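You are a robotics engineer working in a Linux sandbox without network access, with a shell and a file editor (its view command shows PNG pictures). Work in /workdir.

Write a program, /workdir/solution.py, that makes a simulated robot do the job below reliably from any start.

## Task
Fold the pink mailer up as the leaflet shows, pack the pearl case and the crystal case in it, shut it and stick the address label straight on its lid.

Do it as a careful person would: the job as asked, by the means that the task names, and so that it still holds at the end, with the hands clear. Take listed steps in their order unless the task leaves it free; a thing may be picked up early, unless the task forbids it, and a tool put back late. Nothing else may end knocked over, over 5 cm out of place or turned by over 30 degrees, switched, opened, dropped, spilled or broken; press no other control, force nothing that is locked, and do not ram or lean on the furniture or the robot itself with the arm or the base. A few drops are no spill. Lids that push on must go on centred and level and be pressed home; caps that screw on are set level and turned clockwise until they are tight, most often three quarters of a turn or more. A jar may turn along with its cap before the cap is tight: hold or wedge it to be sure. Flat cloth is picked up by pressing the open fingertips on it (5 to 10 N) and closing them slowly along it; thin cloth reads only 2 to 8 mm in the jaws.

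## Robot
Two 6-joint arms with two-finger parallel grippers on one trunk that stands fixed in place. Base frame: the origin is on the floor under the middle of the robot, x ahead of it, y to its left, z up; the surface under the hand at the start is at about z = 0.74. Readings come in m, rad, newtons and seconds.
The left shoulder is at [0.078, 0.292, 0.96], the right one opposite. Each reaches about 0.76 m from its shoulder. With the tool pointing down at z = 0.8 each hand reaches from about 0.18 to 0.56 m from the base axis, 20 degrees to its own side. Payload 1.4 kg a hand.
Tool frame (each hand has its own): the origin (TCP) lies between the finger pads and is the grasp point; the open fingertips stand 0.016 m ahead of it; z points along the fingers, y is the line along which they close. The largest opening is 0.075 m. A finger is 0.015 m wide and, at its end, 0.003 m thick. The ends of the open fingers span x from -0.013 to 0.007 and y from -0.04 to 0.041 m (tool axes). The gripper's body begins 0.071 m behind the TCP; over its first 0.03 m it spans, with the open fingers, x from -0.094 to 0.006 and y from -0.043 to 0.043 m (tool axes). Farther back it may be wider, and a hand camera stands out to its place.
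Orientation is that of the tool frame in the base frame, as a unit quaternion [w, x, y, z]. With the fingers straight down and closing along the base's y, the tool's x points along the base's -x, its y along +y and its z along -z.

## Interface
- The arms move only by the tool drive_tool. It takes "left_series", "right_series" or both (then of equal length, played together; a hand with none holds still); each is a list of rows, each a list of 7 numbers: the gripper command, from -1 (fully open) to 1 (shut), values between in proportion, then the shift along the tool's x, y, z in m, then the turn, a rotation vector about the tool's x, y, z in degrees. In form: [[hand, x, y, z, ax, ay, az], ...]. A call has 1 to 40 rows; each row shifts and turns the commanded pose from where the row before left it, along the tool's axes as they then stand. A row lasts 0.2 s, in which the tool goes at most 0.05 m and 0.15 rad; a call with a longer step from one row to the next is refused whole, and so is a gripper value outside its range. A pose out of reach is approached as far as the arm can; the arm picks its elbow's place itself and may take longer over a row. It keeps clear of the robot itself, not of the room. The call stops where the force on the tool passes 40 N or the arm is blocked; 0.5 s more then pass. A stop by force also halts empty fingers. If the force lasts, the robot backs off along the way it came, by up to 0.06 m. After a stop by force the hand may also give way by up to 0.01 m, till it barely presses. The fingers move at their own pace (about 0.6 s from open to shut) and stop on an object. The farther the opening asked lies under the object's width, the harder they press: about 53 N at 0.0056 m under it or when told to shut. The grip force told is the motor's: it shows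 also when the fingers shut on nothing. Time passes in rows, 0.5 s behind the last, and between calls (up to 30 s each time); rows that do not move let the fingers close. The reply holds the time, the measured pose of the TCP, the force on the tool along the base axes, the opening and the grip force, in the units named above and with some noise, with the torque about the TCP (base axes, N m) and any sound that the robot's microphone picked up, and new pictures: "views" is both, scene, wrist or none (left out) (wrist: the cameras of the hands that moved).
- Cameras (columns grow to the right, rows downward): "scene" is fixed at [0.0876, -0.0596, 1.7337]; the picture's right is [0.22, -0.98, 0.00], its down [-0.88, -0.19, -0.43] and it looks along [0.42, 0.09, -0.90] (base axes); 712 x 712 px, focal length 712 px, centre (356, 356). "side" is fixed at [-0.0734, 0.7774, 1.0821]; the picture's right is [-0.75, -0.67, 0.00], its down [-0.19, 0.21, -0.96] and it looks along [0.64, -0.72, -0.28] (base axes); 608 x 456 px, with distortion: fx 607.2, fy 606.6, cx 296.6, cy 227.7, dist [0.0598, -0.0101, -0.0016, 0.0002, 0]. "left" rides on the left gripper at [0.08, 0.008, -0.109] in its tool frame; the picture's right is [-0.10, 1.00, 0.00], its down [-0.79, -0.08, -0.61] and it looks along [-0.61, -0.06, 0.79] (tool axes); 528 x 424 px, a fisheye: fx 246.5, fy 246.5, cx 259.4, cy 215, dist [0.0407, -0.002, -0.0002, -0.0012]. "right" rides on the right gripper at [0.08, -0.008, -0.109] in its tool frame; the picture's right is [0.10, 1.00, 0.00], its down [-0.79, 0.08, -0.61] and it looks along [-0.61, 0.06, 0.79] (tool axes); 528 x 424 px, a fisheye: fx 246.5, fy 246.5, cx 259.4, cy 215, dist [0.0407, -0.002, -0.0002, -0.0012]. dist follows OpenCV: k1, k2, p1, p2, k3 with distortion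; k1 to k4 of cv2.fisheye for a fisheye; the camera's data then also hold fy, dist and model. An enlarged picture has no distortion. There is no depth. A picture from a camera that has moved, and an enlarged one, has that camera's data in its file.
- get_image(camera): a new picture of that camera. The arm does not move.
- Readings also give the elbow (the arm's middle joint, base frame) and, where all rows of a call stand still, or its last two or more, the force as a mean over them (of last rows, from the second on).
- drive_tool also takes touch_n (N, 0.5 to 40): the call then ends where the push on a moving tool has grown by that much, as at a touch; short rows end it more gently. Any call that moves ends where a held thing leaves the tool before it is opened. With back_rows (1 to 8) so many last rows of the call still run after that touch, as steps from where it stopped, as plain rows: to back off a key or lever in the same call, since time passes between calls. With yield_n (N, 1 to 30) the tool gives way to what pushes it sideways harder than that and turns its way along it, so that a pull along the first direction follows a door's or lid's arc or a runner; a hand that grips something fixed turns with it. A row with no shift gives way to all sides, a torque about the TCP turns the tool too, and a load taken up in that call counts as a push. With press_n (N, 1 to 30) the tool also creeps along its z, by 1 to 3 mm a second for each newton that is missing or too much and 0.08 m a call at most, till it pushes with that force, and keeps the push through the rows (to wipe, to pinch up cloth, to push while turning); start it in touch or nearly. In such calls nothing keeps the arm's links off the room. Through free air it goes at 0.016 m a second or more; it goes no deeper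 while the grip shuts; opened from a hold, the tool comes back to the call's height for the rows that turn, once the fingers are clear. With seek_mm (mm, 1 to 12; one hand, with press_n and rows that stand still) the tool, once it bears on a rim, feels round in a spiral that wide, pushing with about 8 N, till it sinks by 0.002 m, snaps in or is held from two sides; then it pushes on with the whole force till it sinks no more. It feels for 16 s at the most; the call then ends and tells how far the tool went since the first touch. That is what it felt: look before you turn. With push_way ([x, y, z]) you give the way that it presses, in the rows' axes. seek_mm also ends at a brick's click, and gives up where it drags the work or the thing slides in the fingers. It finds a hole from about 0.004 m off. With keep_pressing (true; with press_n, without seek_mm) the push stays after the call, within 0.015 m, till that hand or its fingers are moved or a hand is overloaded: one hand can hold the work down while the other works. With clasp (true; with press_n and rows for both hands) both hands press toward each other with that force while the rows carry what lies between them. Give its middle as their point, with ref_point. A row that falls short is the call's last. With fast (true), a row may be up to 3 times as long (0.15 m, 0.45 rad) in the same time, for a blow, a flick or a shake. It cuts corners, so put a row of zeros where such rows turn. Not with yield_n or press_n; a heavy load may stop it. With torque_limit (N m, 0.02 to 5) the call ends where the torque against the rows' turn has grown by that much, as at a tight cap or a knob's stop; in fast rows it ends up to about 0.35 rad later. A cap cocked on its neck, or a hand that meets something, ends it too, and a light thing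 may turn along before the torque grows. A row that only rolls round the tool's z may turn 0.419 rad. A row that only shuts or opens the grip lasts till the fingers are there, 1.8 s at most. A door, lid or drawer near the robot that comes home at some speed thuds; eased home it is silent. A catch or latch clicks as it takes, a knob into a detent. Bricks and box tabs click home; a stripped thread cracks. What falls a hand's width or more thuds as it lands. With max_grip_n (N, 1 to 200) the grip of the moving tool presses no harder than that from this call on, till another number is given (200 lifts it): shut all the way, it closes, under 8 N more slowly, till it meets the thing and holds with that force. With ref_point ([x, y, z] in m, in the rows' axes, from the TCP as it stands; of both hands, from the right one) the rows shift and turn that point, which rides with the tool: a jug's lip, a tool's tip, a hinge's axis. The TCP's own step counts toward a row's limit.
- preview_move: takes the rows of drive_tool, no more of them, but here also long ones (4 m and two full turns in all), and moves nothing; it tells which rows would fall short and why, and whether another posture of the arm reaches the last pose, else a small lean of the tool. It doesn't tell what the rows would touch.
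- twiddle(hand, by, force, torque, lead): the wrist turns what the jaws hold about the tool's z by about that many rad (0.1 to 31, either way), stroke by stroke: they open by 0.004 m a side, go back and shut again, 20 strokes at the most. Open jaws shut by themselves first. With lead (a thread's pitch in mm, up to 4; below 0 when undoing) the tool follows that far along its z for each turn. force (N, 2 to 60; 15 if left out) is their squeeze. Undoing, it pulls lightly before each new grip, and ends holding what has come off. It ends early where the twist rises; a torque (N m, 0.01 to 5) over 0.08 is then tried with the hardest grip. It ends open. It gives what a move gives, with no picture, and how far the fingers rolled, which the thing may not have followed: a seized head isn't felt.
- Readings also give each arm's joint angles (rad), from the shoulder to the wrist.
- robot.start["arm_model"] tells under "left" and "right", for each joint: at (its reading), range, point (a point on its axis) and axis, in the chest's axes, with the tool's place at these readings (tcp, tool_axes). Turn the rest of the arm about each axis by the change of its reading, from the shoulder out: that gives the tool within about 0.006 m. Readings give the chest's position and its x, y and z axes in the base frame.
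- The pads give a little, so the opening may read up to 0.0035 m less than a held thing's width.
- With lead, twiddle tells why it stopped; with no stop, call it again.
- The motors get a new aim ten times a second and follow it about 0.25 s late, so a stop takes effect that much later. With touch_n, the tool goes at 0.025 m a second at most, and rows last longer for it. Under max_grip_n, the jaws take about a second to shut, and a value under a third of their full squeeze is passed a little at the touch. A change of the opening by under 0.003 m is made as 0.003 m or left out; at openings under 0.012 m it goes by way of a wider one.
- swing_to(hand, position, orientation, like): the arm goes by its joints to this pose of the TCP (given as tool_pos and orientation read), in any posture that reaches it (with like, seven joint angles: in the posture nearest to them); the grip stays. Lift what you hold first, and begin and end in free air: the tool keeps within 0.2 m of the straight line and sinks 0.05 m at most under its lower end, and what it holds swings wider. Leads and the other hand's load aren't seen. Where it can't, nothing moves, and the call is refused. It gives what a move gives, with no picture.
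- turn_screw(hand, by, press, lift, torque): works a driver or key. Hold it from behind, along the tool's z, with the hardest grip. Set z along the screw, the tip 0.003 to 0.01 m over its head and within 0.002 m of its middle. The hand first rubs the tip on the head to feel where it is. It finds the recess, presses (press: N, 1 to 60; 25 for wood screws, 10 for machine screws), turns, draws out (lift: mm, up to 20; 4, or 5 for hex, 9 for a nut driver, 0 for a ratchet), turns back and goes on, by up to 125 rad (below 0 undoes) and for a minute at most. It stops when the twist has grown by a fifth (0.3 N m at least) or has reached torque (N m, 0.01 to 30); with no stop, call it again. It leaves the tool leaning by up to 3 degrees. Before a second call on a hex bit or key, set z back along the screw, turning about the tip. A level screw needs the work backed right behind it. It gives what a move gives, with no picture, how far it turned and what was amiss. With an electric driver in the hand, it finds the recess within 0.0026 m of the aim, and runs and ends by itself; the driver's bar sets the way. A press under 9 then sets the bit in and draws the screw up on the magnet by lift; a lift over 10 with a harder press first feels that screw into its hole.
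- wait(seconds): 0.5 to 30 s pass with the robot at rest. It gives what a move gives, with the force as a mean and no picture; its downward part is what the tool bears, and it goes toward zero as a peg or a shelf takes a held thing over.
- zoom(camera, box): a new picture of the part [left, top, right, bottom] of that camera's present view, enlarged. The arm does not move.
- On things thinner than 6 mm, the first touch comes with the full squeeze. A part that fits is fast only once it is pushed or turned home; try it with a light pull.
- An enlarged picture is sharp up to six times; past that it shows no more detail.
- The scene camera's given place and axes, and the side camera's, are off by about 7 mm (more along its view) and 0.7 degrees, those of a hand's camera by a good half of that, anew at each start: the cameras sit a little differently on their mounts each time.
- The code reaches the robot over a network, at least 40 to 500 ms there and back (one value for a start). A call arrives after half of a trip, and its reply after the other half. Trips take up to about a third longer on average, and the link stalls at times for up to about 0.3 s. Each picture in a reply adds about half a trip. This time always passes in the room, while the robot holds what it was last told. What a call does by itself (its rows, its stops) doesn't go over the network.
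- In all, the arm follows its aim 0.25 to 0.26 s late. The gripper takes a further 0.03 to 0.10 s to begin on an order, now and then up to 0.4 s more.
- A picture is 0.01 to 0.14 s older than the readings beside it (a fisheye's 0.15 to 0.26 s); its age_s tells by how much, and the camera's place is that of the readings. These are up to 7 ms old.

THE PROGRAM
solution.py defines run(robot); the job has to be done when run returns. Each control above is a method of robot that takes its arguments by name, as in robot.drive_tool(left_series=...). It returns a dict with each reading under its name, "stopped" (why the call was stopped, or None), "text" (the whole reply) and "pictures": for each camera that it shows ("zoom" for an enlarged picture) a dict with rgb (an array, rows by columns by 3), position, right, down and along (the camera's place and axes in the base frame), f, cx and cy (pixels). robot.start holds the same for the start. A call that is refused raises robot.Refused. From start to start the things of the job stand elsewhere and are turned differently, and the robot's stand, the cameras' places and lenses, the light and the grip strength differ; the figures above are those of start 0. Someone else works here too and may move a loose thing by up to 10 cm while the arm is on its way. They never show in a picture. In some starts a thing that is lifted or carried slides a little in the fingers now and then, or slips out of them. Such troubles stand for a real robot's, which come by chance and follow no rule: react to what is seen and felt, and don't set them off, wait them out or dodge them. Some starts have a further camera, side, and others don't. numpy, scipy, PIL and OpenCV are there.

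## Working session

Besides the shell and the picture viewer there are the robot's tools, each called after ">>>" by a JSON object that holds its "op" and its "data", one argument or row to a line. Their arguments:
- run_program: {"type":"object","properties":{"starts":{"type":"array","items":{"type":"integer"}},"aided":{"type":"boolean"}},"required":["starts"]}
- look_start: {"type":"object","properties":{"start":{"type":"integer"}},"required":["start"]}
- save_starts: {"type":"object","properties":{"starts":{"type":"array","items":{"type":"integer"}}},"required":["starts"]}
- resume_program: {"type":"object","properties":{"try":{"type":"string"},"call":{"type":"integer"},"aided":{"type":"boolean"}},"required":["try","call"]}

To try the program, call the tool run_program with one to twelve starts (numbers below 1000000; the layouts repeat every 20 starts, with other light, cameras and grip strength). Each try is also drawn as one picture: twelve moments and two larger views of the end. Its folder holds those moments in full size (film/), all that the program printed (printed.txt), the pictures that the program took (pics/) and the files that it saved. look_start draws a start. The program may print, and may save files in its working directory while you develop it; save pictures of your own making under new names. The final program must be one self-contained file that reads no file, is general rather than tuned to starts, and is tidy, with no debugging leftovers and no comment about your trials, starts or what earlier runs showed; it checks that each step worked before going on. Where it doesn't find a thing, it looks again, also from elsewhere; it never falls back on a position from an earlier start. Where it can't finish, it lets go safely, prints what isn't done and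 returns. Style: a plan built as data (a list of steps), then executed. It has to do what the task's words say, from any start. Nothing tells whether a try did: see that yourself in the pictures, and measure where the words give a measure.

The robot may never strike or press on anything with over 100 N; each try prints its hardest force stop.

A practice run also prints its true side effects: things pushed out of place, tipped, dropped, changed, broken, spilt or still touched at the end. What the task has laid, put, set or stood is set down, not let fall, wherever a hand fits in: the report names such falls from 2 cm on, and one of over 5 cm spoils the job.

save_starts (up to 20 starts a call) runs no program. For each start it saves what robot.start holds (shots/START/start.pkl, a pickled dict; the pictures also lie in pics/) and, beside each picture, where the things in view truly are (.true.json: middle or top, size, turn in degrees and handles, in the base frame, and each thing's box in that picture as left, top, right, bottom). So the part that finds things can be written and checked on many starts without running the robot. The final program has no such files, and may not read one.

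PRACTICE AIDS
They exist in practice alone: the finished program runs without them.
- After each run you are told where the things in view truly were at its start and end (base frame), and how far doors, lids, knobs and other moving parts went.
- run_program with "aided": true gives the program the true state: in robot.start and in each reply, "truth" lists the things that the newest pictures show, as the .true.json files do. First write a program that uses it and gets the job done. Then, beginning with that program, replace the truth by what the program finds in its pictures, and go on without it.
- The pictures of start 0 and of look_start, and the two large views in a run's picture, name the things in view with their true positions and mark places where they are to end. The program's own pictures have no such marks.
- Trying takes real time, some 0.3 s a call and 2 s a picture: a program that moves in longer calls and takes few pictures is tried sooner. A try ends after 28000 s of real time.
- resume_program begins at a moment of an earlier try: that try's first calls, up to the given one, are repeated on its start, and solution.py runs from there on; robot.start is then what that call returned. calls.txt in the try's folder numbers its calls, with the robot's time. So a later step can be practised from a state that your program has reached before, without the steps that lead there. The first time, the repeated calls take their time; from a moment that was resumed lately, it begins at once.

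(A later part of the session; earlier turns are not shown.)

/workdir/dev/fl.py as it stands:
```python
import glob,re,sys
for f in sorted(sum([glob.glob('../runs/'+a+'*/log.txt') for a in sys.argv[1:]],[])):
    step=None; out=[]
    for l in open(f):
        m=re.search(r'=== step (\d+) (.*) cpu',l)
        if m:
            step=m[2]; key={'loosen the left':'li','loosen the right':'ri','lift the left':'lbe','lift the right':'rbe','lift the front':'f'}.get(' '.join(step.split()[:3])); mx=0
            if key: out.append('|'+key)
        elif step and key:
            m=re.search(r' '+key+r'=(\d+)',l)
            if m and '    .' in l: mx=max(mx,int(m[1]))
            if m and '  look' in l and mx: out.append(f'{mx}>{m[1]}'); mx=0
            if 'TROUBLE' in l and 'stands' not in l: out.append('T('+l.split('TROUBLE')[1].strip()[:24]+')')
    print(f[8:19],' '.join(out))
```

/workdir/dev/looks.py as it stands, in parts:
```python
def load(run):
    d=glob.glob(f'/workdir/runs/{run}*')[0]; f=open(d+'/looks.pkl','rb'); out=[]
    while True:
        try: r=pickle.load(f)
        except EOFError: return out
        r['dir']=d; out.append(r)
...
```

>>> {"op": "run_program", "data": {
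  "starts": [58,44,50,52,51,42],
  "aided": true
}}

```text
start 58: the program ran to its end; ended at 2419 s after 951 calls; force stops 0; side effects: none; picture: runs/101_start58/film.png
truly, at the start (base frame, m): pink mailer middle [0.31, -0.054, 0.741], turned -102.0 degrees; pearl case middle [0.466, 0.116, 0.748], turned -131.0 degrees; pink mailer inside top [0.314, -0.055, 0.742], turned -102.0 degrees; crystal case middle [0.332, 0.282, 0.748], turned 11.0 degrees; address label middle [0.497, -0.24, 0.815], turned -108.0 degrees; pink mailer right back ear middle [0.363, -0.18, 0.741], turned to 0.0 degrees (shut 90.0, open 0.0); pink mailer right outer wall middle [0.285, -0.171, 0.741], turned to -0.0 degrees (shut 90.0, open 0.0); pink mailer right wall top middle [0.279, -0.201, 0.741], turned to 0.0 degrees (shut 90.0, open 0.0); pink mailer right inner wall middle [0.273, -0.23, 0.741], turned to 0.0 degrees (shut 90.0, open 0.0); pink mailer right lid wing middle [0.444, -0.187, 0.741], turned to 0.0 degrees (shut 90.0, open 0.0); pink mailer back wall middle [0.388, -0.071, 0.741], turned to -0.0 degrees (shut 90.0, open 0.0); pink mailer right front ear middle [0.211, -0.148, 0.741], turned to -0.0 degrees (shut 90.0, open 0.0); pink mailer lid middle [0.464, -0.087, 0.741], turned to -0.0 degrees (shut 90.0, open 0.0); label feeder middle [0.538, -0.253, 0.777], turned -108.0 degrees; pink mailer left inner wall middle [0.347, 0.121, 0.741], turned to 0.0 degrees (shut 90.0, open 0.0); pink mailer left wall top middle [0.341, 0.092, 0.741], turned to 0.0 degrees (shut 90.0, open 0.0)
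truly, at the end (base frame, m): pink mailer middle [0.402, 0.012, 0.741], turned -75.0 degrees; pearl case middle [0.477, 0.276, 0.748], turned 177.0 degrees; pink mailer inside top [0.406, 0.013, 0.742], turned -75.0 degrees; crystal case middle [0.332, 0.282, 0.748], turned 11.0 degrees; address label middle [0.497, -0.24, 0.815], turned -108.0 degrees; pink mailer left lid wing middle [0.452, 0.13, 0.842], turned to -22.7 degrees (shut 90.0, open 0.0); pink mailer right wall top middle [0.438, -0.122, 0.774], turned to 39.8 degrees (shut 90.0, open 0.0); label feeder middle [0.538, -0.253, 0.777], turned -108.0 degrees; pink mailer left wall top middle [0.379, 0.098, 0.796], turned to 87.1 degrees (shut 90.0, open 0.0); pink mailer right lid wing middle [0.498, -0.068, 0.845], turned to 0.0 degrees (shut 90.0, open 0.0); pink mailer right inner wall middle [0.431, -0.098, 0.768], turned to 124.9 degrees (shut 90.0, open 0.0); pink mailer left outer wall middle [0.378, 0.101, 0.769], turned to 89.5 degrees (shut 90.0, open 0.0); pink mailer left front ear middle [0.349, 0.09, 0.768], turned to 89.4 degrees (shut 90.0, open 0.0); pink mailer right outer wall middle [0.432, -0.099, 0.756], turned to 32.8 degrees (shut 90.0, open 0.0); pink mailer left inner wall middle [0.379, 0.095, 0.769], turned to 92.1 degrees (shut 90.0, open 0.0); pink mailer right front ear middle [0.393, -0.077, 0.768], turned to 103.1 degrees (shut 90.0, open 0.0)
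truly, parts that move: pink mailer right back ear turns from 90 (shut) to 0 (open) degrees: 0 at the start, 0 to 167.8 on the way, 103.4 at the end; pink mailer right outer wall turns from 90 (shut) to 0 (open) degrees: -0 at the start, -0.1 to 90.7 on the way, 32.8 at the end; pink mailer right wall top turns from 90 (shut) to 0 (open) degrees: 0 at the start, -2.8 to 75.7 on the way, 39.8 at the end; pink mailer right inner wall turns from 90 (shut) to 0 (open) degrees: 0 at the start, 0 to 129.8 on the way, 124.9 at the end; pink mailer right lid wing turns from 90 (shut) to 0 (open) degrees: 0 at the start, 0 to 0.4 on the way, 0 at the end; pink mailer back wall turns from 90 (shut) to 0 (open) degrees: -0 at the start, -0.1 to 91.7 on the way, 88 at the end; pink mailer right front ear turns from 90 (shut) to 0 (open) degrees: -0 at the start, -20.6 to 172 on the way, 103.1 at the end; pink mailer lid turns from 90 (shut) to 0 (open) degrees: -0 at the start, -18.5 to 0.2 on the way, -18 at the end

start 44: the program ran to its end; ended at 1608 s after 862 calls; force stops 3, the hardest at 40 N; side effects: none; picture: runs/101_start44/film.png
truly, at the start (base frame, m): pink mailer middle [0.337, 0.062, 0.741], turned -176.0 degrees; pearl case middle [0.447, 0.237, 0.748], turned -33.0 degrees; pink mailer inside top [0.338, 0.058, 0.742], turned -176.0 degrees; crystal case middle [0.293, 0.25, 0.748], turned -67.0 degrees; address label middle [0.241, -0.32, 0.815], turned -83.0 degrees; pink mailer front wall middle [0.332, 0.141, 0.741], turned to 0.0 degrees (shut 90.0, open 0.0); pink mailer right lid wing middle [0.247, -0.104, 0.741], turned to 0.0 degrees (shut 90.0, open 0.0); pink mailer right back ear middle [0.232, -0.024, 0.741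], turned to 0.0 degrees (shut 90.0, open 0.0); pink mailer lid middle [0.349, -0.095, 0.741], turned to -0.0 degrees (shut 90.0, open 0.0); pink mailer left front ear middle [0.443, 0.148, 0.741], turned to -0.0 degrees (shut 90.0, open 0.0); pink mailer right front ear middle [0.22, 0.132, 0.741], turned to -0.0 degrees (shut 90.0, open 0.0); pink mailer back wall middle [0.343, -0.017, 0.741], turned to -0.0 degrees (shut 90.0, open 0.0); pink mailer tuck flap middle [0.354, -0.17, 0.741], turned to -0.0 degrees (shut 90.0, open 0.0); pink mailer right outer wall middle [0.218, 0.054, 0.741], turned to -0.0 degrees (shut 90.0, open 0.0); pink mailer right wall top middle [0.188, 0.051, 0.741], turned to 0.0 degrees (shut 90.0, open 0.0); pink mailer right inner wall middle [0.159, 0.049, 0.741], turned to 0.0 degrees (shut 90.0, open 0.0)
truly, at the end (base frame, m): pink mailer middle [0.429, -0.071, 0.741], turned -85.0 degrees; pearl case middle [0.433, -0.04, 0.75], turned 4.0 degrees; pink mailer inside top [0.432, -0.07, 0.742], turned -85.0 degrees; crystal case middle [0.438, -0.099, 0.75], turned 6.0 degrees; address label middle [0.262, -0.32, 0.815], turned -84.0 degrees; label feeder middle [0.283, -0.315, 0.777], turned -83.0 degrees; pink mailer right lid wing middle [0.483, -0.148, 0.851], turned to 89.9 degrees (shut 90.0, open 0.0); pink mailer right wall top middle [0.437, -0.16, 0.796], turned to 85.5 degrees (shut 90.0, open 0.0); pink mailer right front ear middle [0.408, -0.162, 0.767], turned to 89.5 degrees (shut 90.0, open 0.0); pink mailer left lid wing middle [0.468, 0.016, 0.851], turned to 88.4 degrees (shut 90.0, open 0.0); pink mailer right outer wall middle [0.437, -0.162, 0.769], turned to 89.5 degrees (shut 90.0, open 0.0); pink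 mailer left wall top middle [0.42, 0.019, 0.796], turned to 81.8 degrees (shut 90.0, open 0.0); pink mailer right inner wall middle [0.437, -0.156, 0.769], turned to 93.7 degrees (shut 90.0, open 0.0); pink mailer right back ear middle [0.467, -0.157, 0.767], turned to 89.4 degrees (shut 90.0, open 0.0); pink mailer left outer wall middle [0.42, 0.021, 0.769], turned to 89.5 degrees (shut 90.0, open 0.0); pink mailer left inner wall middle [0.42, 0.015, 0.77], turned to 97.4 degrees (shut 90.0, open 0.0)
truly, parts that move: pink mailer front wall turns from 90 (shut) to 0 (open) degrees: 0 at the start, 0 to 145.9 on the way, 90.1 at the end; pink mailer right lid wing turns from 90 (shut) to 0 (open) degrees: 0 at the start, 0 to 153.2 on the way, 89.9 at the end; pink mailer right back ear turns from 90 (shut) to 0 (open) degrees: 0 at the start, 0 to 157.5 on the way, 89.4 at the end; pink mailer lid turns from 90 (shut) to 0 (open) degrees: -0 at the start, -29.7 to 0.2 on the way, -14.6 at the end; pink mailer left front ear turns from 90 (shut) to 0 (open) degrees: -0 at the start, -23.6 to 158.1 on the way, 89.5 at the end; pink mailer right front ear turns from 90 (shut) to 0 (open) degrees: -0 at the start, -23.6 to 163.7 on the way, 89.5 at the end; pink mailer back wall turns from 90 (shut) to 0 (open) degrees: -0 at the start, -0.2 to 91.2 on the way, 89.3 at the end; pink mailer tuck flap turns from 90 (shut) to 0 (open) degrees: -0 at the start, -0.2 to 110.9 on the way, 81.5 at the end

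start 50: the program ran to its end; ended at 1707 s after 790 calls; force stops 0; side effects: none; picture: runs/101_start50/film.png
truly, at the start (base frame, m): pink mailer middle [0.218, -0.041, 0.741], turned -108.0 degrees; pearl case middle [0.41, 0.276, 0.748], turned -79.0 degrees; pink mailer inside top [0.222, -0.042, 0.742], turned -108.0 degrees; crystal case middle [0.423, 0.144, 0.748], turned 33.0 degrees; address label middle [0.294, -0.4, 0.815], turned -73.0 degrees; pink mailer right lid wing middle [0.338, -0.187, 0.741], turned to 0.0 degrees (shut 90.0, open 0.0); pink mailer right back ear middle [0.258, -0.171, 0.741], turned to 0.0 degrees (shut 90.0, open 0.0); pink mailer lid middle [0.368, -0.089, 0.741], turned to -0.0 degrees (shut 90.0, open 0.0); pink mailer tuck flap middle [0.439, -0.112, 0.741], turned to -0.0 degrees (shut 90.0, open 0.0); pink mailer back wall middle [0.294, -0.065, 0.741], turned to -0.0 degrees (shut 90.0, open 0.0); label feeder middle [0.335, -0.388, 0.777], turned -73.0 degrees; pink mailer left outer wall middle [0.254, 0.073, 0.741], turned to -0.0 degrees (shut 90.0, open 0.0); pink mailer left wall top middle [0.264, 0.102, 0.741], turned to 0.0 degrees (shut 90.0, open 0.0); pink mailer right outer wall middle [0.181, -0.155, 0.741], turned to -0.0 degrees (shut 90.0, open 0.0); pink mailer left inner wall middle [0.273, 0.13, 0.741], turned to 0.0 degrees (shut 90.0, open 0.0); pink mailer right wall top middle [0.172, -0.183, 0.741], turned to 0.0 degrees (shut 90.0, open 0.0)
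truly, at the end (base frame, m): pink mailer middle [0.345, 0.002, 0.741], turned -89.0 degrees; pink mailer inside top [0.349, 0.002, 0.742], turned -89.0 degrees; address label middle [0.347, -0.017, 0.795], turned -89.0 degrees; pink mailer left wall top middle [0.343, 0.091, 0.796], turned to 94.2 degrees (shut 90.0, open 0.0); label feeder middle [0.335, -0.388, 0.777], turned -73.0 degrees; pink mailer right wall top middle [0.347, -0.087, 0.796], turned to 81.4 degrees (shut 90.0, open 0.0); pink mailer left outer wall middle [0.342, 0.094, 0.769], turned to 89.5 degrees (shut 90.0, open 0.0); pink mailer left front ear middle [0.313, 0.091, 0.767], turned to 89.5 degrees (shut 90.0, open 0.0); pink mailer left lid wing middle [0.343, 0.084, 0.774], turned to 91.0 degrees (shut 90.0, open 0.0); pink mailer left inner wall middle [0.343, 0.088, 0.769], turned to 85.0 degrees (shut 90.0, open 0.0); pink mailer right outer wall middle [0.347, -0.09, 0.769], turned to 89.5 degrees (shut 90.0, open 0.0); pink mailer right lid wing middle [0.347, -0.081, 0.774], turned to 89.1 degrees (shut 90.0, open 0.0); pink mailer right inner wall middle [0.347, -0.084, 0.77], turned to 97.8 degrees (shut 90.0, open 0.0); pink mailer right front ear middle [0.317, -0.088, 0.767], turned to 89.5 degrees (shut 90.0, open 0.0); pink mailer lid middle [0.345, 0.002, 0.794], turned to 91.2 degrees (shut 90.0, open 0.0); pink mailer front wall middle [0.292, 0.001, 0.768], turned to 89.2 degrees (shut 90.0, open 0.0)
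truly, parts that move: pink mailer right lid wing turns from 90 (shut) to 0 (open) degrees: 0 at the start, 0 to 153 on the way, 89.1 at the end; pink mailer right back ear turns from 90 (shut) to 0 (open) degrees: 0 at the start, 0 to 155.1 on the way, 89.5 at the end; pink mailer lid turns from 90 (shut) to 0 (open) degrees: -0 at the start, -24.6 to 91.5 on the way, 91.2 at the end; pink mailer tuck flap turns from 90 (shut) to 0 (open) degrees: -0 at the start, -0 to 118.7 on the way, 88.3 at the end; pink mailer back wall turns from 90 (shut) to 0 (open) degrees: -0 at the start, -0.1 to 91.4 on the way, 91.3 at the end; pink mailer left outer wall turns from 90 (shut) to 0 (open) degrees: -0 at the start, -0.1 to 90.5 on the way, 89.5 at the end; pink mailer left wall top turns from 90 (shut) to 0 (open) degrees: 0 at the start, -0.7 to 95.6 on the way, 94.2 at the end; pink mailer right outer wall turns from 90 (shut) to 0 (open) degrees: -0 at the start, -0.2 to 90.5 on the way, 89.5 at the end

start 52: the program ran to its end; ended at 1733 s after 856 calls; force stops 0; side effects: none; picture: runs/101_start52/film.png
truly, at the start (base frame, m): pink mailer middle [0.276, -0.058, 0.741], turned -56.0 degrees; pearl case middle [0.292, 0.278, 0.748], turned 12.0 degrees; pink mailer inside top [0.279, -0.055, 0.742], turned -56.0 degrees; crystal case middle [0.473, 0.263, 0.748], turned -92.0 degrees; address label middle [0.37, -0.357, 0.815], turned -61.0 degrees; pink mailer right wall top middle [0.36, -0.181, 0.741], turned to 0.0 degrees (shut 90.0, open 0.0); pink mailer right outer wall middle [0.343, -0.156, 0.741], turned to -0.0 degrees (shut 90.0, open 0.0); pink mailer right inner wall middle [0.376, -0.206, 0.741], turned to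 0.0 degrees (shut 90.0, open 0.0); pink mailer right back ear middle [0.403, -0.106, 0.741], turned to 0.0 degrees (shut 90.0, open 0.0); pink mailer right front ear middle [0.274, -0.194, 0.741], turned to -0.0 degrees (shut 90.0, open 0.0); pink mailer left lid wing middle [0.349, 0.116, 0.741], turned to 0.0 degrees (shut 90.0, open 0.0); label feeder middle [0.408, -0.336, 0.777], turned -61.0 degrees; pink mailer left back ear middle [0.277, 0.079, 0.741], turned to 0.0 degrees (shut 90.0, open 0.0); pink mailer right lid wing middle [0.464, -0.053, 0.741], turned to 0.0 degrees (shut 90.0, open 0.0); pink mailer back wall middle [0.341, -0.013, 0.741], turned to -0.0 degrees (shut 90.0, open 0.0); pink mailer front wall middle [0.21, -0.102, 0.741], turned to 0.0 degrees (shut 90.0, open 0.0)
truly, at the end (base frame, m): pink mailer middle [0.35, 0.002, 0.741], turned -84.0 degrees; pink mailer inside top [0.354, 0.002, 0.742], turned -84.0 degrees; address label middle [0.353, -0.021, 0.795], turned -84.0 degrees; label feeder middle [0.407, -0.336, 0.777], turned -61.0 degrees; pink mailer left wall top middle [0.341, 0.091, 0.796], turned to 86.8 degrees (shut 90.0, open 0.0); pink mailer right wall top middle [0.36, -0.087, 0.796], turned to 82.2 degrees (shut 90.0, open 0.0); pink mailer left outer wall middle [0.34, 0.093, 0.769], turned to 89.5 degrees (shut 90.0, open 0.0); pink mailer left lid wing middle [0.341, 0.083, 0.774], turned to 90.4 degrees (shut 90.0, open 0.0); pink mailer left inner wall middle [0.341, 0.087, 0.769], turned to 92.4 degrees (shut 90.0, open 0.0); pink mailer left front ear middle [0.311, 0.087, 0.767], turned to 89.4 degrees (shut 90.0, open 0.0); pink mailer right outer wall middle [0.36, -0.09, 0.769], turned to 89.5 degrees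 (shut 90.0, open 0.0); pink mailer right inner wall middle [0.36, -0.084, 0.77], turned to 97.0 degrees (shut 90.0, open 0.0); pink mailer right lid wing middle [0.359, -0.08, 0.774], turned to 90.4 degrees (shut 90.0, open 0.0); pink mailer lid middle [0.35, 0.002, 0.794], turned to 91.2 degrees (shut 90.0, open 0.0); pink mailer front wall middle [0.298, -0.004, 0.768], turned to 89.2 degrees (shut 90.0, open 0.0); pink mailer tuck flap middle [0.3, -0.004, 0.767], turned to 88.3 degrees (shut 90.0, open 0.0)
truly, parts that move: pink mailer right wall top turns from 90 (shut) to 0 (open) degrees: 0 at the start, -1.1 to 84.1 on the way, 82.2 at the end; pink mailer right outer wall turns from 90 (shut) to 0 (open) degrees: -0 at the start, -0.1 to 90.5 on the way, 89.5 at the end; pink mailer right inner wall turns from 90 (shut) to 0 (open) degrees: 0 at the start, 0 to 132.1 on the way, 97 at the end; pink mailer right back ear turns from 90 (shut) to 0 (open) degrees: 0 at the start, 0 to 156.3 on the way, 89.5 at the end; pink mailer right front ear turns from 90 (shut) to 0 (open) degrees: -0 at the start, -10.7 to 159.6 on the way, 89.5 at the end; pink mailer left lid wing turns from 90 (shut) to 0 (open) degrees: 0 at the start, 0 to 152.7 on the way, 90.4 at the end; pink mailer left back ear turns from 90 (shut) to 0 (open) degrees: 0 at the start, 0 to 158.9 on the way, 90 at the end; pink mailer right lid wing turns from 90 (shut) to 0 (open) degrees: 0 at the start, -0.2 to 152.9 on the way, 90.4 at the end

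start 51: the program ran to its end; ended at 2189 s after 948 calls; force stops 0; side effects: none; picture: runs/101_start51/film.png
truly, at the start (base frame, m): pink mailer middle [0.295, 0.009, 0.741], turned -109.0 degrees; pearl case middle [0.511, 0.131, 0.748], turned 86.0 degrees; pink mailer inside top [0.299, 0.008, 0.742], turned -109.0 degrees; crystal case middle [0.341, 0.292, 0.748], turned -116.0 degrees; address label middle [0.338, -0.295, 0.815], turned -78.0 degrees; pink mailer left inner wall middle [0.353, 0.179, 0.741], turned to 0.0 degrees (shut 90.0, open 0.0); pink mailer left wall top middle [0.344, 0.151, 0.741], turned to 0.0 degrees (shut 90.0, open 0.0); pink mailer left outer wall middle [0.334, 0.122, 0.741], turned to -0.0 degrees (shut 90.0, open 0.0); pink mailer left front ear middle [0.258, 0.14, 0.741], turned to -0.0 degrees (shut 90.0, open 0.0); pink mailer left back ear middle [0.405, 0.09, 0.741], turned to 0.0 degrees (shut 90.0, open 0.0); pink mailer right outer wall middle [0.257, -0.104, 0.741], turned to -0.0 degrees (shut 90.0, open 0.0); pink mailer right wall top middle [0.247, -0.132, 0.741], turned to 0.0 degrees (shut 90.0, open 0.0); pink mailer right inner wall middle [0.238, -0.16, 0.741], turned to 0.0 degrees (shut 90.0, open 0.0); pink mailer right front ear middle [0.185, -0.072, 0.741], turned to -0.0 degrees (shut 90.0, open 0.0); pink mailer right back ear middle [0.333, -0.122, 0.741], turned to 0.0 degrees (shut 90.0, open 0.0); pink mailer left lid wing middle [0.479, 0.055, 0.741], turned to 0.0 degrees (shut 90.0, open 0.0)
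truly, at the end (base frame, m): pink mailer middle [0.343, 0.005, 0.741], turned -94.0 degrees; pink mailer inside top [0.347, 0.005, 0.742], turned -94.0 degrees; address label middle [0.343, -0.017, 0.795], turned -94.0 degrees; label feeder middle [0.381, -0.286, 0.777], turned -78.0 degrees; pink mailer left wall top middle [0.349, 0.095, 0.796], turned to 84.2 degrees (shut 90.0, open 0.0); pink mailer right wall top middle [0.337, -0.084, 0.796], turned to 82.9 degrees (shut 90.0, open 0.0); pink mailer left front ear middle [0.319, 0.097, 0.767], turned to 89.6 degrees (shut 90.0, open 0.0); pink mailer left outer wall middle [0.349, 0.098, 0.769], turned to 89.5 degrees (shut 90.0, open 0.0); pink mailer left lid wing middle [0.348, 0.088, 0.774], turned to 89.5 degrees (shut 90.0, open 0.0); pink mailer left inner wall middle [0.349, 0.091, 0.77], turned to 95.0 degrees (shut 90.0, open 0.0); pink mailer right outer wall middle [0.337, -0.087, 0.769], turned to 89.5 degrees (shut 90.0, open 0.0); pink mailer right lid wing middle [0.338, -0.077, 0.774], turned to 89.7 degrees (shut 90.0, open 0.0); pink mailer right inner wall middle [0.337, -0.081, 0.77], turned to 96.3 degrees (shut 90.0, open 0.0); pink mailer lid middle [0.343, 0.005, 0.794], turned to 91.2 degrees (shut 90.0, open 0.0); pink mailer front wall middle [0.291, 0.009, 0.768], turned to 89.2 degrees (shut 90.0, open 0.0); pink mailer tuck flap middle [0.293, 0.009, 0.767], turned to 88.4 degrees (shut 90.0, open 0.0)
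truly, parts that move: pink mailer left inner wall turns from 90 (shut) to 0 (open) degrees: 0 at the start, 0 to 134.1 on the way, 95 at the end; pink mailer left wall top turns from 90 (shut) to 0 (open) degrees: 0 at the start, -1 to 85.4 on the way, 84.2 at the end; pink mailer left outer wall turns from 90 (shut) to 0 (open) degrees: -0 at the start, -0.1 to 90.5 on the way, 89.5 at the end; pink mailer left front ear turns from 90 (shut) to 0 (open) degrees: -0 at the start, -14.6 to 163 on the way, 89.6 at the end; pink mailer left back ear turns from 90 (shut) to 0 (open) degrees: 0 at the start, 0 to 156.3 on the way, 89.5 at the end; pink mailer right outer wall turns from 90 (shut) to 0 (open) degrees: -0 at the start, -0.2 to 90.6 on the way, 89.5 at the end; pink mailer right wall top turns from 90 (shut) to 0 (open) degrees: 0 at the start, -1 to 85 on the way, 82.9 at the end; pink mailer right inner wall turns from 90 (shut) to 0 (open) degrees: 0 at the start, 0 to 133.1 on the way, 96.3 at the end

start 42: the program ran to its end; ended at 1641 s after 746 calls; force stops 0; side effects: none; picture: runs/101_start42/film.png
truly, at the start (base frame, m): pink mailer middle [0.278, -0.149, 0.741], turned -158.0 degrees; pearl case middle [0.35, 0.066, 0.748], turned -157.0 degrees; pink mailer inside top [0.279, -0.153, 0.742], turned -158.0 degrees; crystal case middle [0.565, 0.102, 0.748], turned -16.0 degrees; address label middle [0.141, -0.522, 0.815], turned -166.0 degrees; pink mailer lid middle [0.337, -0.295, 0.741], turned to -0.0 degrees (shut 90.0, open 0.0); pink mailer right lid wing middle [0.243, -0.335, 0.741], turned to 0.0 degrees (shut 90.0, open 0.0); pink mailer tuck flap middle [0.366, -0.364, 0.741], turned to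 -0.0 degrees (shut 90.0, open 0.0); pink mailer back wall middle [0.308, -0.223, 0.741], turned to -0.0 degrees (shut 90.0, open 0.0); pink mailer right back ear middle [0.204, -0.263, 0.741], turned to 0.0 degrees (shut 90.0, open 0.0); pink mailer front wall middle [0.248, -0.076, 0.741], turned to 0.0 degrees (shut 90.0, open 0.0); pink mailer left front ear middle [0.352, -0.034, 0.741], turned to -0.0 degrees (shut 90.0, open 0.0); pink mailer left lid wing middle [0.432, -0.257, 0.741], turned to 0.0 degrees (shut 90.0, open 0.0); pink mailer left back ear middle [0.411, -0.179, 0.741], turned to 0.0 degrees (shut 90.0, open 0.0); pink mailer right outer wall middle [0.167, -0.194, 0.741], turned to -0.0 degrees (shut 90.0, open 0.0); pink mailer left outer wall middle [0.388, -0.104, 0.741], turned to -0.0 degrees (shut 90.0, open 0.0)
truly, at the end (base frame, m): pink mailer middle [0.356, 0.002, 0.741], turned -91.0 degrees; pink mailer inside top [0.36, 0.002, 0.742], turned -91.0 degrees; address label middle [0.352, -0.019, 0.795], turned -92.0 degrees; pink mailer left wall top middle [0.356, 0.091, 0.796], turned to 93.5 degrees (shut 90.0, open 0.0); pink mailer right wall top middle [0.355, -0.088, 0.796], turned to 84.2 degrees (shut 90.0, open 0.0); pink mailer left outer wall middle [0.357, 0.094, 0.769], turned to 89.5 degrees (shut 90.0, open 0.0); pink mailer left front ear middle [0.327, 0.091, 0.767], turned to 89.5 degrees (shut 90.0, open 0.0); pink mailer left lid wing middle [0.356, 0.084, 0.774], turned to 90.4 degrees (shut 90.0, open 0.0); pink mailer left inner wall middle [0.356, 0.088, 0.769], turned to 85.7 degrees (shut 90.0, open 0.0); pink mailer right outer wall middle [0.355, -0.091, 0.769], turned to 89.5 degrees (shut 90.0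, open 0.0); pink mailer right back ear middle [0.384, -0.088, 0.766], turned to 89.5 degrees (shut 90.0, open 0.0); pink mailer right lid wing middle [0.355, -0.081, 0.774], turned to 90.4 degrees (shut 90.0, open 0.0); pink mailer right inner wall middle [0.355, -0.085, 0.77], turned to 95.0 degrees (shut 90.0, open 0.0); pink mailer right front ear middle [0.325, -0.087, 0.767], turned to 89.5 degrees (shut 90.0, open 0.0); leaflet middle [0.64, -0.322, 0.873], turned -130.0 degrees; pink mailer lid middle [0.356, 0.002, 0.794], turned to 91.1 degrees (shut 90.0, open 0.0)
truly, parts that move: pink mailer lid turns from 90 (shut) to 0 (open) degrees: -0 at the start, -26.3 to 91.5 on the way, 91.1 at the end; pink mailer right lid wing turns from 90 (shut) to 0 (open) degrees: 0 at the start, -0.7 to 152.7 on the way, 90.4 at the end; pink mailer tuck flap turns from 90 (shut) to 0 (open) degrees: -0 at the start, -0 to 125.7 on the way, 88.4 at the end; pink mailer back wall turns from 90 (shut) to 0 (open) degrees: -0 at the start, -0.4 to 91.4 on the way, 91.3 at the end; pink mailer right back ear turns from 90 (shut) to 0 (open) degrees: 0 at the start, 0 to 157.4 on the way, 89.5 at the end; pink mailer front wall turns from 90 (shut) to 0 (open) degrees: 0 at the start, 0 to 144.7 on the way, 89.1 at the end; pink mailer left front ear turns from 90 (shut) to 0 (open) degrees: -0 at the start, -20.4 to 160.1 on the way, 89.5 at the end; pink mailer left lid wing turns from 90 (shut) to 0 (open) degrees: 0 at the start, 0 to 152.6 on the way, 90.4 at the end
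```

```bash
cd /workdir/dev; ./sm 101 | cut -c1-420; python3 fl.py 101
```

```text
101_start42 #2 Sp d dddd #8 T[266:front 9] #10 Sc #13 clickclick #14 clickclick #15 gL[503:4.5,-1.2,0.0 q0.40] #19 T[626:tuck 20] #21 {pinch Pinch(hand='right', side=1, tilt=9, roll=0) 0.005} d L[673:d37,-0,-2 q0.82] {note left on feeder 0.0} #22 {in label 20,-3,-1.1 e0,-0,0.0 q0.94} #23 {in label 20,-3,-1.1 e0,-0,0.0 q0.94} d d {in label 20,-2,-1.1 e-0,1,0.2 q0.95} {END OK} [746 calls]
101_start44 #2 Sp d #3 Sc d d #8 T[266:front 8] #13 clickclick #14 clickclick #15 gL[493:-0.0,-1.0,0.0 q0.00] T[493:crystal case is not where it was] #21 {pinch Pinch(hand='right', side=1, tilt=9, roll=-15) -0.009804221673018431} gR[653:5.0,-1.6,0.0 q0.70] {note left on feeder 0.59} T[666:label is still on its feeder] {at label n4 e1,2,-0.0 q0.62} {at label n8 e1,2,179.9 q0.61} {at label n12 e1,2,179.8 q0.62} {at lab
101_start50 #2 Sc d #3 d T[153:right inner 1] #4 T[191:left back ear 3] #6 T[244:right back ear 5] d #8 T[308:front 1] T[329:front 1] #13 clickclick #14 clickclick #15 gL[553:0.7,0.5,0.0 q0.50] #21 {pinch Pinch(hand='right', side=-1, tilt=35, roll=20) 0.005} d {note left on feeder 0.11} #22 {in label 19,1,0.1 e-4,-2,0.4 q0.94} #23 {in label 18,1,0.1 e-4,-2,0.4 q0.94} d L[777:d-37,1,1 q0.76] {in label 19,2,0.2 e-3,-1,
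101_start51 #3 Sp ![104:row 5 (left hand): held thing left tool; commanded pose is n] T[104:a hand was stopped: stopped in row 5 (left hand): held thing] Sp d #6 Sc d T[252:right back ear 1] d #8 T[314:front 9] #13 clickclick #14 T[572:right wall has not clicked home] clickclick #16 Sp #18 gR[756:-0.8,4.7,0.0 q0.80] #19 T[782:a pose lies out of right arm's reach] gR[811:-2.0,6.0,0.0 q0.75] T[826:tuck 20] #21 {pinch P
101_start52 d #3 d L[103:d-31,2,-3 q0.87] d #4 T[147:left back ear 6] d #8 d T[253:front 9] #9 Sp d d ![313:"right hand out of reach, approached as far as arm can: row ] T[313:a pose lies out of right arm's reach] d #10 Sc T[361:crystal case is not in fingers] Sc #11 gL[444:-5.8,1.9,0.0 q0.78] #13 clickclick #14 clickclick L[591:d-1,4,-1 q0.69] #15 L[619:d0,-0,0 q0.69] #16 {at pearl n4 e-2,-2,1.1 q0.65} {at pearl n8 
101_start58 d #3 Sp d #4 T[170:left back ear 2] d #6 T[233:right back ear 2] d #8 d T[307:front 1] T[327:front 8] #13 clickclick #14 T[557:right wall has not clicked home] L[622:d25,21,18 q0.41] L[626:d30,24,18 q0.45] L[630:d8,14,14 q0.63] T[630:right wall has not clicked home] L[709:d-5,10,17 q0.55] L[713:d-4,11,16 q0.66] T[713:right wall has not clicked home] T[792:right wall has not clicked home] gR[816:1.4,-2.1,0
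101_start42 |li 47>22 |ri 44>21 |lbe 36>9 |rbe 36>13 |f 9>9 46>21
101_start44 |li 42>15 |ri 44>17 |lbe 35>13 |rbe 7>7 |f 8>8 44>20
101_start50 |li 44>21 |ri 45>20 |lbe 3>3 41>15 |rbe 4>5 39>9 |f 36>16
101_start51 |li 45>20 |ri T(a hand was stopped: stop) 44>20 |lbe 36>14 |rbe 36>13 |f 9>9 47>23
101_start52 |li 45>17 |ri 44>21 |lbe 6>6 44>17 |rbe 8>8 |f 10>9 48>24
101_start58 |li 44>20 |ri 45>17 |lbe 2>2 37>14 |rbe 2>2 37>16 |f 8>8 44>21
```

```bash
cd /workdir/dev; cat seg; awk '/=== step 20/,0' ../runs/101_start44/log.txt | cut -c1-210 | tail -n +14 | head -70
```

```text
#!/bin/bash
# seg RUN FROM TO : log lines between two calls
awk -F'[][]' -v a=$2 -v b=$3 '$2>=a && $2<=b' /workdir/runs/$1*/log.txt | sed 's/\]  */] /' | cut -c1-${W:-200}
[670]   look 417,4,-89 d0,1,0 e-1,0,-0.1 q0.73 tk=91/65 lw=96/91 lt=90/82 li=90/97
[675]   at label n4 e1,2,-0.0 q0.62
[680]   at label n8 e1,2,179.9 q0.61
[685]   at label n12 e1,2,179.8 q0.62
[690]   at label n16 e1,2,-179.9 q0.63
[690]   pinch Pinch(hand='right', side=-1, tilt=35, roll=20) 0.005
[690]   room [  0.417   0.004 -89.099] -> [  0.44   0.   -84.  ] rating 14
[690]   drag mailer 4 of 4 [('left', array([0.43, 0.09, 0.79]), array([-1.,  0.,  0.])), ('right', array([ 0.4 , -0.06,  0.8 ]), array([-0.9,  0. , -0.3]))]
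[701]   look 421,4,-89 d-19,4,-5 e0,1,-0.2 q0.73 lw=96/91 lt=90/82 li=90/97 rt=90/86
[701]   room [  0.421   0.004 -89.161] -> [  0.42  -0.02 -84.  ] rating 14
[701]   drag mailer 4 of 4 [('left', array([0.46, 0.09, 0.79]), array([-1.,  0.,  0.])), ('right', array([ 0.41, -0.06,  0.8 ]), array([-0.9,  0. , -0.3]))]
[712]   look 428,-70,-85 d8,-50,-1 e-1,1,0.4 q0.68 l=89/-15 tk=90/82 lw=96/88 rt=90/86
[714]   gR -3.8,-0.3,0.0 q0.83
[715]   !! ['stopped in row 3 (right hand): the force on the tool passed its limit at 40 N (the readings are from after the stop); the commanded pose is now the measured one']
[715]     . r R 232,-155,87 e 0,0,0 F 0.5,0.7,-0.8 g30  | box 1,1,1 -0 t0 lw=88
[715]   TROUBLE a hand was stopped: stopped in row 3 (right hand): the force on the tool passed its limit at 40 N (the readings are from after the stop); the commanded pose is now the measured one
[722]   look 428,-72,-85 d0,-2,-0 e-1,-1,0.3 q0.70 l=89/-15 tk=90/82 lw=96/88 lt=90/82 rt=90/86
[728]   at label n4 e1,2,0.2 q0.62
[733]   at label n8 e543,-392,159.9 q0.74
[738]   at label n12 e1,2,-179.8 q0.62
[743]   at label n16 e1,2,-179.7 q0.64
[743]   pinch Pinch(hand='right', side=-1, tilt=35, roll=20) 0.005
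[746]   gR -4.6,-0.1,0.0 q0.83
[750]     . r R 234,-158,82 e 6,-7,11 F -7.1,4.0,20.6 g29  | box -1,1,1 -0 t0 
[751]     . r R 237,-164,82 e 8,4,10 F -10.8,10.6,26.7 g29  | box -1,1,1 -0 t0 
[752]     . r R 237,-165,84 e 8,9,0 F -2.7,6.7,14.6 g30  | box -1,1,1 -0 t0 
[753]     . r R 236,-159,81 e 8,9,-1 F -0.5,4.6,11.0 g19  | box -1,1,1 -0 t0 
[754]     . r R 231,-161,76 e 2,7,-6 F 0.3,2.0,6.3 g0  | box -1,1,1 -0 t0 
[755]     . r R 222,-181,147 e -7,7,-16 F -0.4,-0.6,-0.3 g0  | box -1,1,1 -0 t0 
[759]   note left on feeder 0.9
[759]   TROUBLE the label is still on its feeder
[763]   look 429,-72,-85 d0,-1,0 e-0,-1,0.4 q0.70 lw=96/88 lt=90/82 li=90/97 rt=90/86
[768]   at label n4 e1,2,0.1 q0.61
[773]   at label n8 e543,-392,159.9 q0.71
[778]   at label n12 e1,2,-179.9 q0.62
[783]   at label n16 e1,2,-179.9 q0.64
[783]   pinch Pinch(hand='right', side=-1, tilt=35, roll=20) 0.005
[786]   gR -4.2,-0.0,0.0 q0.83
[790]     . r R 235,-160,83 e 7,-9,11 F -5.8,6.5,18.9 g29  | box -1,1,1 -0 t0 
[791]     . r R 237,-164,82 e 9,4,10 F -12.0,11.9,28.2 g29  | box -1,1,1 -0 t0 
[792]     . r R 237,-166,84 e 9,8,-0 F -4.6,7.2,14.3 g30  | box -1,1,1 -0 t0 
[793]     . r R 236,-160,81 e 8,9,-1 F -3.0,6.0,14.2 g20  | box -1,1,1 -0 t0 
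[794]     . r R 232,-163,76 e 4,6,-6 F 0.3,2.9,8.1 g0  | box -1,1,1 -0 t0 
[795]     . r R 222,-182,146 e -6,6,-16 F -0.2,0.5,0.2 g0  | box -1,1,1 -0 t0 
[799]   note left on feeder 0.91
[799]   TROUBLE the label is still on its feeder
[803]   look 429,-72,-85 d0,0,-0 e-0,-1,0.4 q0.69 lw=96/88 lt=90/82 li=90/97 rt=90/86
[808]   at label n4 e1,2,0.1 q0.62
[813]   at label n8 e1,3,179.8 q0.62
[818]   at label n12 e1,3,179.7 q0.63
[823]   at label n16 e1,3,-180.0 q0.64
[823]   pinch Pinch(hand='right', side=-1, tilt=35, roll=20) 0.005
[826]   gR -4.4,0.2,0.0 q0.83
[827]   !! ['stopped in row 3 (right hand): the force on the tool passed its limit at 40 N (the readings are from after the stop); the commanded pose is now the measured one']
[827]     . r R 230,-154,88 e 0,0,0 F -0.5,0.0,-0.4 g30  | box -1,1,1 -0 t0 
[827]   TROUBLE a hand was stopped: stopped in row 3 (right hand): the force on the tool passed its limit at 40 N (the readings are from after the stop); the commanded pose is now the measured one
[834]   look 428,-72,-85 d-0,1,-0 e-1,-1,0.4 q0.68 lw=96/88 lt=90/82 li=90/97 rt=90/86
[840]   at label n4 e1,2,0.1 q0.61
[845]   at label n8 e543,-391,159.9 q0.74
[850]   at label n12 e1,3,179.8 q0.62
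[855]   at label n16 e1,3,-179.8 q0.63
[855]   pinch Pinch(hand='right', side=-1, tilt=35, roll=20) 0.005
[858]   gR -4.5,0.3,0.0 q0.83
[859]   !! ['stopped in row 3 (right hand): the force on the tool passed its limit at 40 N (the readings are from after the stop); the commanded pose is now the measured one']
[859]     . r R 229,-153,86 e 0,0,0 F -0.8,0.8,1.7 g30  | box -0,1,1 -0 t0 
[859]   TROUBLE a hand was stopped: stopped in row 3 (right hand): the force on the tool passed its limit at 40 N (the readings are from after the stop); the commanded pose is now the measured one
[859] GIVEN UP
```

```bash
cd /workdir/dev; W=200 ./seg 101_start44 640 668; ls ../runs/101_start44/pics | awk -F_ '$1>=680 && $1<=720' | grep png | tr '\n' ' '; grep -n "def find_label" -B32 -A32 f_see.py
```

```text
[640] . l L -135,-1,116 e -1,-1,-1 F -0.3,1.1,0.3 g12  | box -2,1,1 1 t0 
[645] look 417,3,-89 d0,1,0 e-1,-1,-0.2 q0.73 l=90 tk=91/65 lw=96/91 lt=90/82 li=90/97
[645] === step 20 shut the lid cpu 101
[645] === step 21 peel the label off its feeder cpu 101
[650] at label n4 e1,2,-0.4 q0.91
[650] pinch Pinch(hand='right', side=1, tilt=9, roll=-15) -0.009804221673018431
[653] gR 5.0,-1.6,0.0 q0.70
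[657] . r R 319,-186,71 e 0,-2,-0 F -0.7,-0.6,0.5 g75  | box -1,1,1 0 t0 
[658] . r R 318,-183,72 e -0,-2,0 F 0.4,-0.5,-0.2 g75  | box -1,1,1 0 t0 
[659] . r R 316,-170,93 e -1,-2,0 F 0.7,-0.6,-0.1 g75  | box -1,1,1 0 t0 
[660] . r R 321,-196,84 e 1,-2,0 F -0.6,0.8,0.0 g20  | box -1,1,1 0 t0 
[661] . r R 320,-196,85 e 0,-2,1 F -0.2,0.8,-0.1 g0  | box -1,1,1 0 t0 
[662] . r R 318,-179,163 e -0,-4,-0 F -0.5,-0.3,-1.3 g0  | box -1,1,1 0 t0 
[666] note left on feeder 0.59
[666] TROUBLE the label is still on its feeder
683_right.png 695_left.png 696_right.png 697_zoom.png 698_zoom.png 700_left.png 701_right.png 702_scene.png 703_side.png 706_right.png 717_right.png 718_scene.png 719_side.png 720_left.png 364-    return sum(cv2.blur(view.from_above(getattr(view.colours, hue), height), (cells, cells)) for view in views)
365-
366-
367-def summits(chart, count, least):
368-    """The highest places of a map that lie apart from each other."""
369-    tops = (chart >= cv2.dilate(chart, np.ones((13, 13), np.uint8))) & (chart > least)
370-    return GRID[tops][np.argsort(-chart[tops])[:count], :2]
371-
372-
373-def case_edges(views, name, pose, card):
374-    """For each view, as much of a case's outline as the card in this state leaves to be seen."""
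375-    outlines, panels = block_edges(views, pose, CASES[name], CARD / 2), folded(card)
376-    shown = [unhidden(view, *panels, 1000 * edges.points, 0) for view, edges in zip(views, outlines)]
377-    return [Edges(*(column[free] for column in edges)) for edges, free in zip(outlines, shown)]
378-
379-
380-def find_case(views, name, card):
381-    """Where a case lies, and how well the views bear that out."""
382-    def patches(hue):       # of a case's size, with none of the hue round them
383-        return np.maximum(density(views, hue, 0.011, 0.05) - 2 * density(views, hue, 0.011, 0.12), 0)
384-
385-    chart = sum((1 if case == name else -1) * patches(hue) for case, hue in HUES.items()) * ramp(density(views, 'ground', 0, 0.15), 0.3, 1)
386-    spots = summits(chart, 3, max(0.4 * chart.max(), 0.08))
387-    fits = [fit_outline(views, lambda pose: case_edges(views, name, pose, card), OF_BLOCK, np.r_[spot, angle])
388-            for spot in spots for angle in range(0, 180, 20)]
389-    return max(fits, key=lambda fit: fit[1], default=(None, 0))
390-
391-
392-def fit_label(views, pose, height=FEEDER[2]):
393-    return fit_outline(views, lambda pose: label_edges(views, pose, height), OF_LABEL, pose)
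394-
395-
396:def find_label(views):
397-    """Where the label lies on its feeder, and how well the views bear both out."""
398-    chart = density(views, 'white', FEEDER[2], 0.06) * density(views, 'dark', FEEDER[2], 0.15)
399-    spots = summits(chart, 5, 0.15 * chart.max() + 0.02)
400-    fits = [fit_label(views, np.r_[spot, angle]) for spot in spots for angle in range(0, 180, 20)]
401-    rated = [(pose + spin * UP, share, borne_out(views, block_edges(views, feeder_pose(pose + spin * UP), FEEDER), OF_BLOCK, 0.002))
402-             for pose, share in fits for spin in (0, 180) if share > 0.4]
403-    pose, share, feeder = max(rated, key=lambda fit: fit[1] + fit[2], default=(None, 0, 0))
404-    return pose, min(share, feeder + 0.2)
```

```bash
cd /workdir/dev; ls ../runs/101_start44/pics | grep png | awk -F_ '$1>=655 && $1<=700' | tr '\n' ' '; ls ../runs/101_start44/pics | grep -c png;  ls ../runs/101_start44/pics | grep png | tail -3; python3 - <<'E'
import pickle
f=open('/workdir/runs/101_start44/looks.pkl','rb')
while True:
    try: d=pickle.load(f)
    except EOFError: break
    if d['step']==21 and d.get('name')=='label': print(d['kind'],[(v['call'],v['name']) for v in d['views']][-4:], d['truth']['address label']['centre'], d['truth']['address label']['yaw'], d['truth']['label feeder']['centre'])
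E
sed -n 1,60p looks.py
```

```text
657_left.png 658_right.png 659_zoom.png 660_zoom.png 662_left.png 671_left.png 672_right.png 673_zoom.png 674_zoom.png 676_left.png 683_right.png 695_left.png 696_right.png 697_zoom.png 698_zoom.png 700_left.png 374
907_scene.png
908_side.png
911_right.png
locate [(647, 'left'), (648, 'right'), (649, 'scene'), (650, 'side')] [0.241, -0.32, 0.815] -83.0 [0.284, -0.315, 0.777]
glance [(653, 'right')] [0.241, -0.32, 0.815] -83.0 [0.284, -0.315, 0.777]
locate [(672, 'left'), (673, 'right'), (674, 'scene'), (675, 'side')] [0.262, -0.319, 0.815] -84.0 [0.284, -0.315, 0.777]
locate [(677, 'left'), (678, 'right'), (679, 'scene'), (680, 'side')] [0.262, -0.319, 0.815] -84.0 [0.284, -0.315, 0.777]
locate [(682, 'left'), (683, 'right'), (684, 'scene'), (685, 'side')] [0.262, -0.319, 0.815] -84.0 [0.284, -0.315, 0.777]
locate [(687, 'left'), (688, 'right'), (689, 'scene'), (690, 'side')] [0.262, -0.319, 0.815] -84.0 [0.284, -0.315, 0.777]
glance [(714, 'right')] [0.262, -0.319, 0.815] -84.0 [0.284, -0.315, 0.777]
locate [(725, 'left'), (726, 'right'), (727, 'scene'), (728, 'side')] [0.262, -0.319, 0.815] -84.0 [0.284, -0.315, 0.777]
locate [(730, 'left'), (731, 'right'), (732, 'scene'), (733, 'side')] [0.262, -0.319, 0.815] -84.0 [0.284, -0.315, 0.777]
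locate [(735, 'left'), (736, 'right'), (737, 'scene'), (738, 'side')] [0.262, -0.319, 0.815] -84.0 [0.284, -0.315, 0.777]
locate [(740, 'left'), (741, 'right'), (742, 'scene'), (743, 'side')] [0.262, -0.319, 0.815] -84.0 [0.284, -0.315, 0.777]
glance [(746, 'right')] [0.262, -0.319, 0.815] -84.0 [0.284, -0.315, 0.777]
locate [(765, 'left'), (766, 'right'), (767, 'scene'), (768, 'side')] [0.262, -0.319, 0.815] -84.0 [0.283, -0.315, 0.777]
locate [(770, 'left'), (771, 'right'), (772, 'scene'), (773, 'side')] [0.262, -0.319, 0.815] -84.0 [0.283, -0.315, 0.777]
locate [(775, 'left'), (776, 'right'), (777, 'scene'), (778, 'side')] [0.262, -0.319, 0.815] -84.0 [0.283, -0.315, 0.777]
locate [(780, 'left'), (781, 'right'), (782, 'scene'), (783, 'side')] [0.262, -0.319, 0.815] -84.0 [0.283, -0.315, 0.777]
glance [(786, 'right')] [0.262, -0.319, 0.815] -84.0 [0.283, -0.315, 0.777]
locate [(805, 'left'), (806, 'right'), (807, 'scene'), (808, 'side')] [0.262, -0.32, 0.815] -84.0 [0.283, -0.315, 0.777]
locate [(810, 'left'), (811, 'right'), (812, 'scene'), (813, 'side')] [0.262, -0.32, 0.815] -84.0 [0.283, -0.315, 0.777]
locate [(815, 'left'), (816, 'right'), (817, 'scene'), (818, 'side')] [0.262, -0.32, 0.815] -84.0 [0.283, -0.315, 0.777]
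locate [(820, 'left'), (821, 'right'), (822, 'scene'), (823, 'side')] [0.262, -0.32, 0.815] -84.0 [0.283, -0.315, 0.777]
glance [(826, 'right')] [0.262, -0.32, 0.815] -84.0 [0.283, -0.315, 0.777]
locate [(837, 'left'), (838, 'right'), (839, 'scene'), (840, 'side')] [0.262, -0.32, 0.815] -84.0 [0.283, -0.315, 0.777]
locate [(842, 'left'), (843, 'right'), (844, 'scene'), (845, 'side')] [0.262, -0.32, 0.815] -84.0 [0.283, -0.315, 0.777]
locate [(847, 'left'), (848, 'right'), (849, 'scene'), (850, 'side')] [0.262, -0.32, 0.815] -84.0 [0.283, -0.315, 0.777]
locate [(852, 'left'), (853, 'right'), (854, 'scene'), (855, 'side')] [0.262, -0.32, 0.815] -84.0 [0.283, -0.315, 0.777]
glance [(858, 'right')] [0.262, -0.32, 0.815] -84.0 [0.283, -0.315, 0.777]
def load(run):
    d=glob.glob(f'/workdir/runs/{run}*')[0]; f=open(d+'/looks.pkl','rb'); out=[]
    while True:
        try: r=pickle.load(f)
        except EOFError: return out
        r['dir']=d; out.append(r)
def views_of(r):
    vs=[]
    for m in r['views']:
        v=make(View,m); v.doubt=0.002 if v.model=='fisheye' else 0.0005; v.rgb=cv2.imread(picfile(r['dir'],m['call']))[...,::-1].copy(); vs.append(v)
    return vs
def tile(ims,cols,size=None,name='m'):
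    if size: ims=[cv2.resize(i,None,fx=size/i.shape[1],fy=size/i.shape[1],interpolation=cv2.INTER_AREA) for i in ims]
    W=max(i.shape[1] for i in ims); rows=[]
    for k in range(0,len(ims),cols):
        r=ims[k:k+cols]; R=np.zeros((max(i.shape[0] for i in r),W*cols,3),np.uint8)
        for j,i in enumerate(r): R[:i.shape[0],j*W:j*W+i.shape[1]]=i
        rows.append(R)
    cv2.imwrite(f'/workdir/view/{name}.png',np.vstack(rows)[...,::-1])
_PF={}
def picfile(d,call):
    if d not in _PF:
        calls=[int(l.split()[0]) for l in open(d+'/calls.txt') if l.split()[-1] in('get_image','zoom')]
        fs=sorted((f for f in glob.glob(d+'/pics/*.png') if not os.path.basename(f).startswith('000')),key=lambda f:int(os.path.basename(f).split('_')[0]))
        _PF[d]=dict(zip(calls[::-1],fs[::-1]))
    return _PF[d][call]
def draw(vs,edges,kind=OF_CARD):
    ims=[]
    for v,e in zip(vs,edges):
        im=v.rgb.copy()
        if len(e.part):
            p=v.project(e.points); m,_=steps_across(v,e,np.linspace(-1,1,3)*0.0008*v.scale(e.points),kind)
            for q,g in zip(p,m.max(1)): cv2.circle(im,tuple(((q-0.5)*4).astype(int).tolist()),4,(0,255,0) if g>1.2 else (0,0,255),-1,cv2.LINE_AA,2)
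        ims.append(im)
    return ims
```

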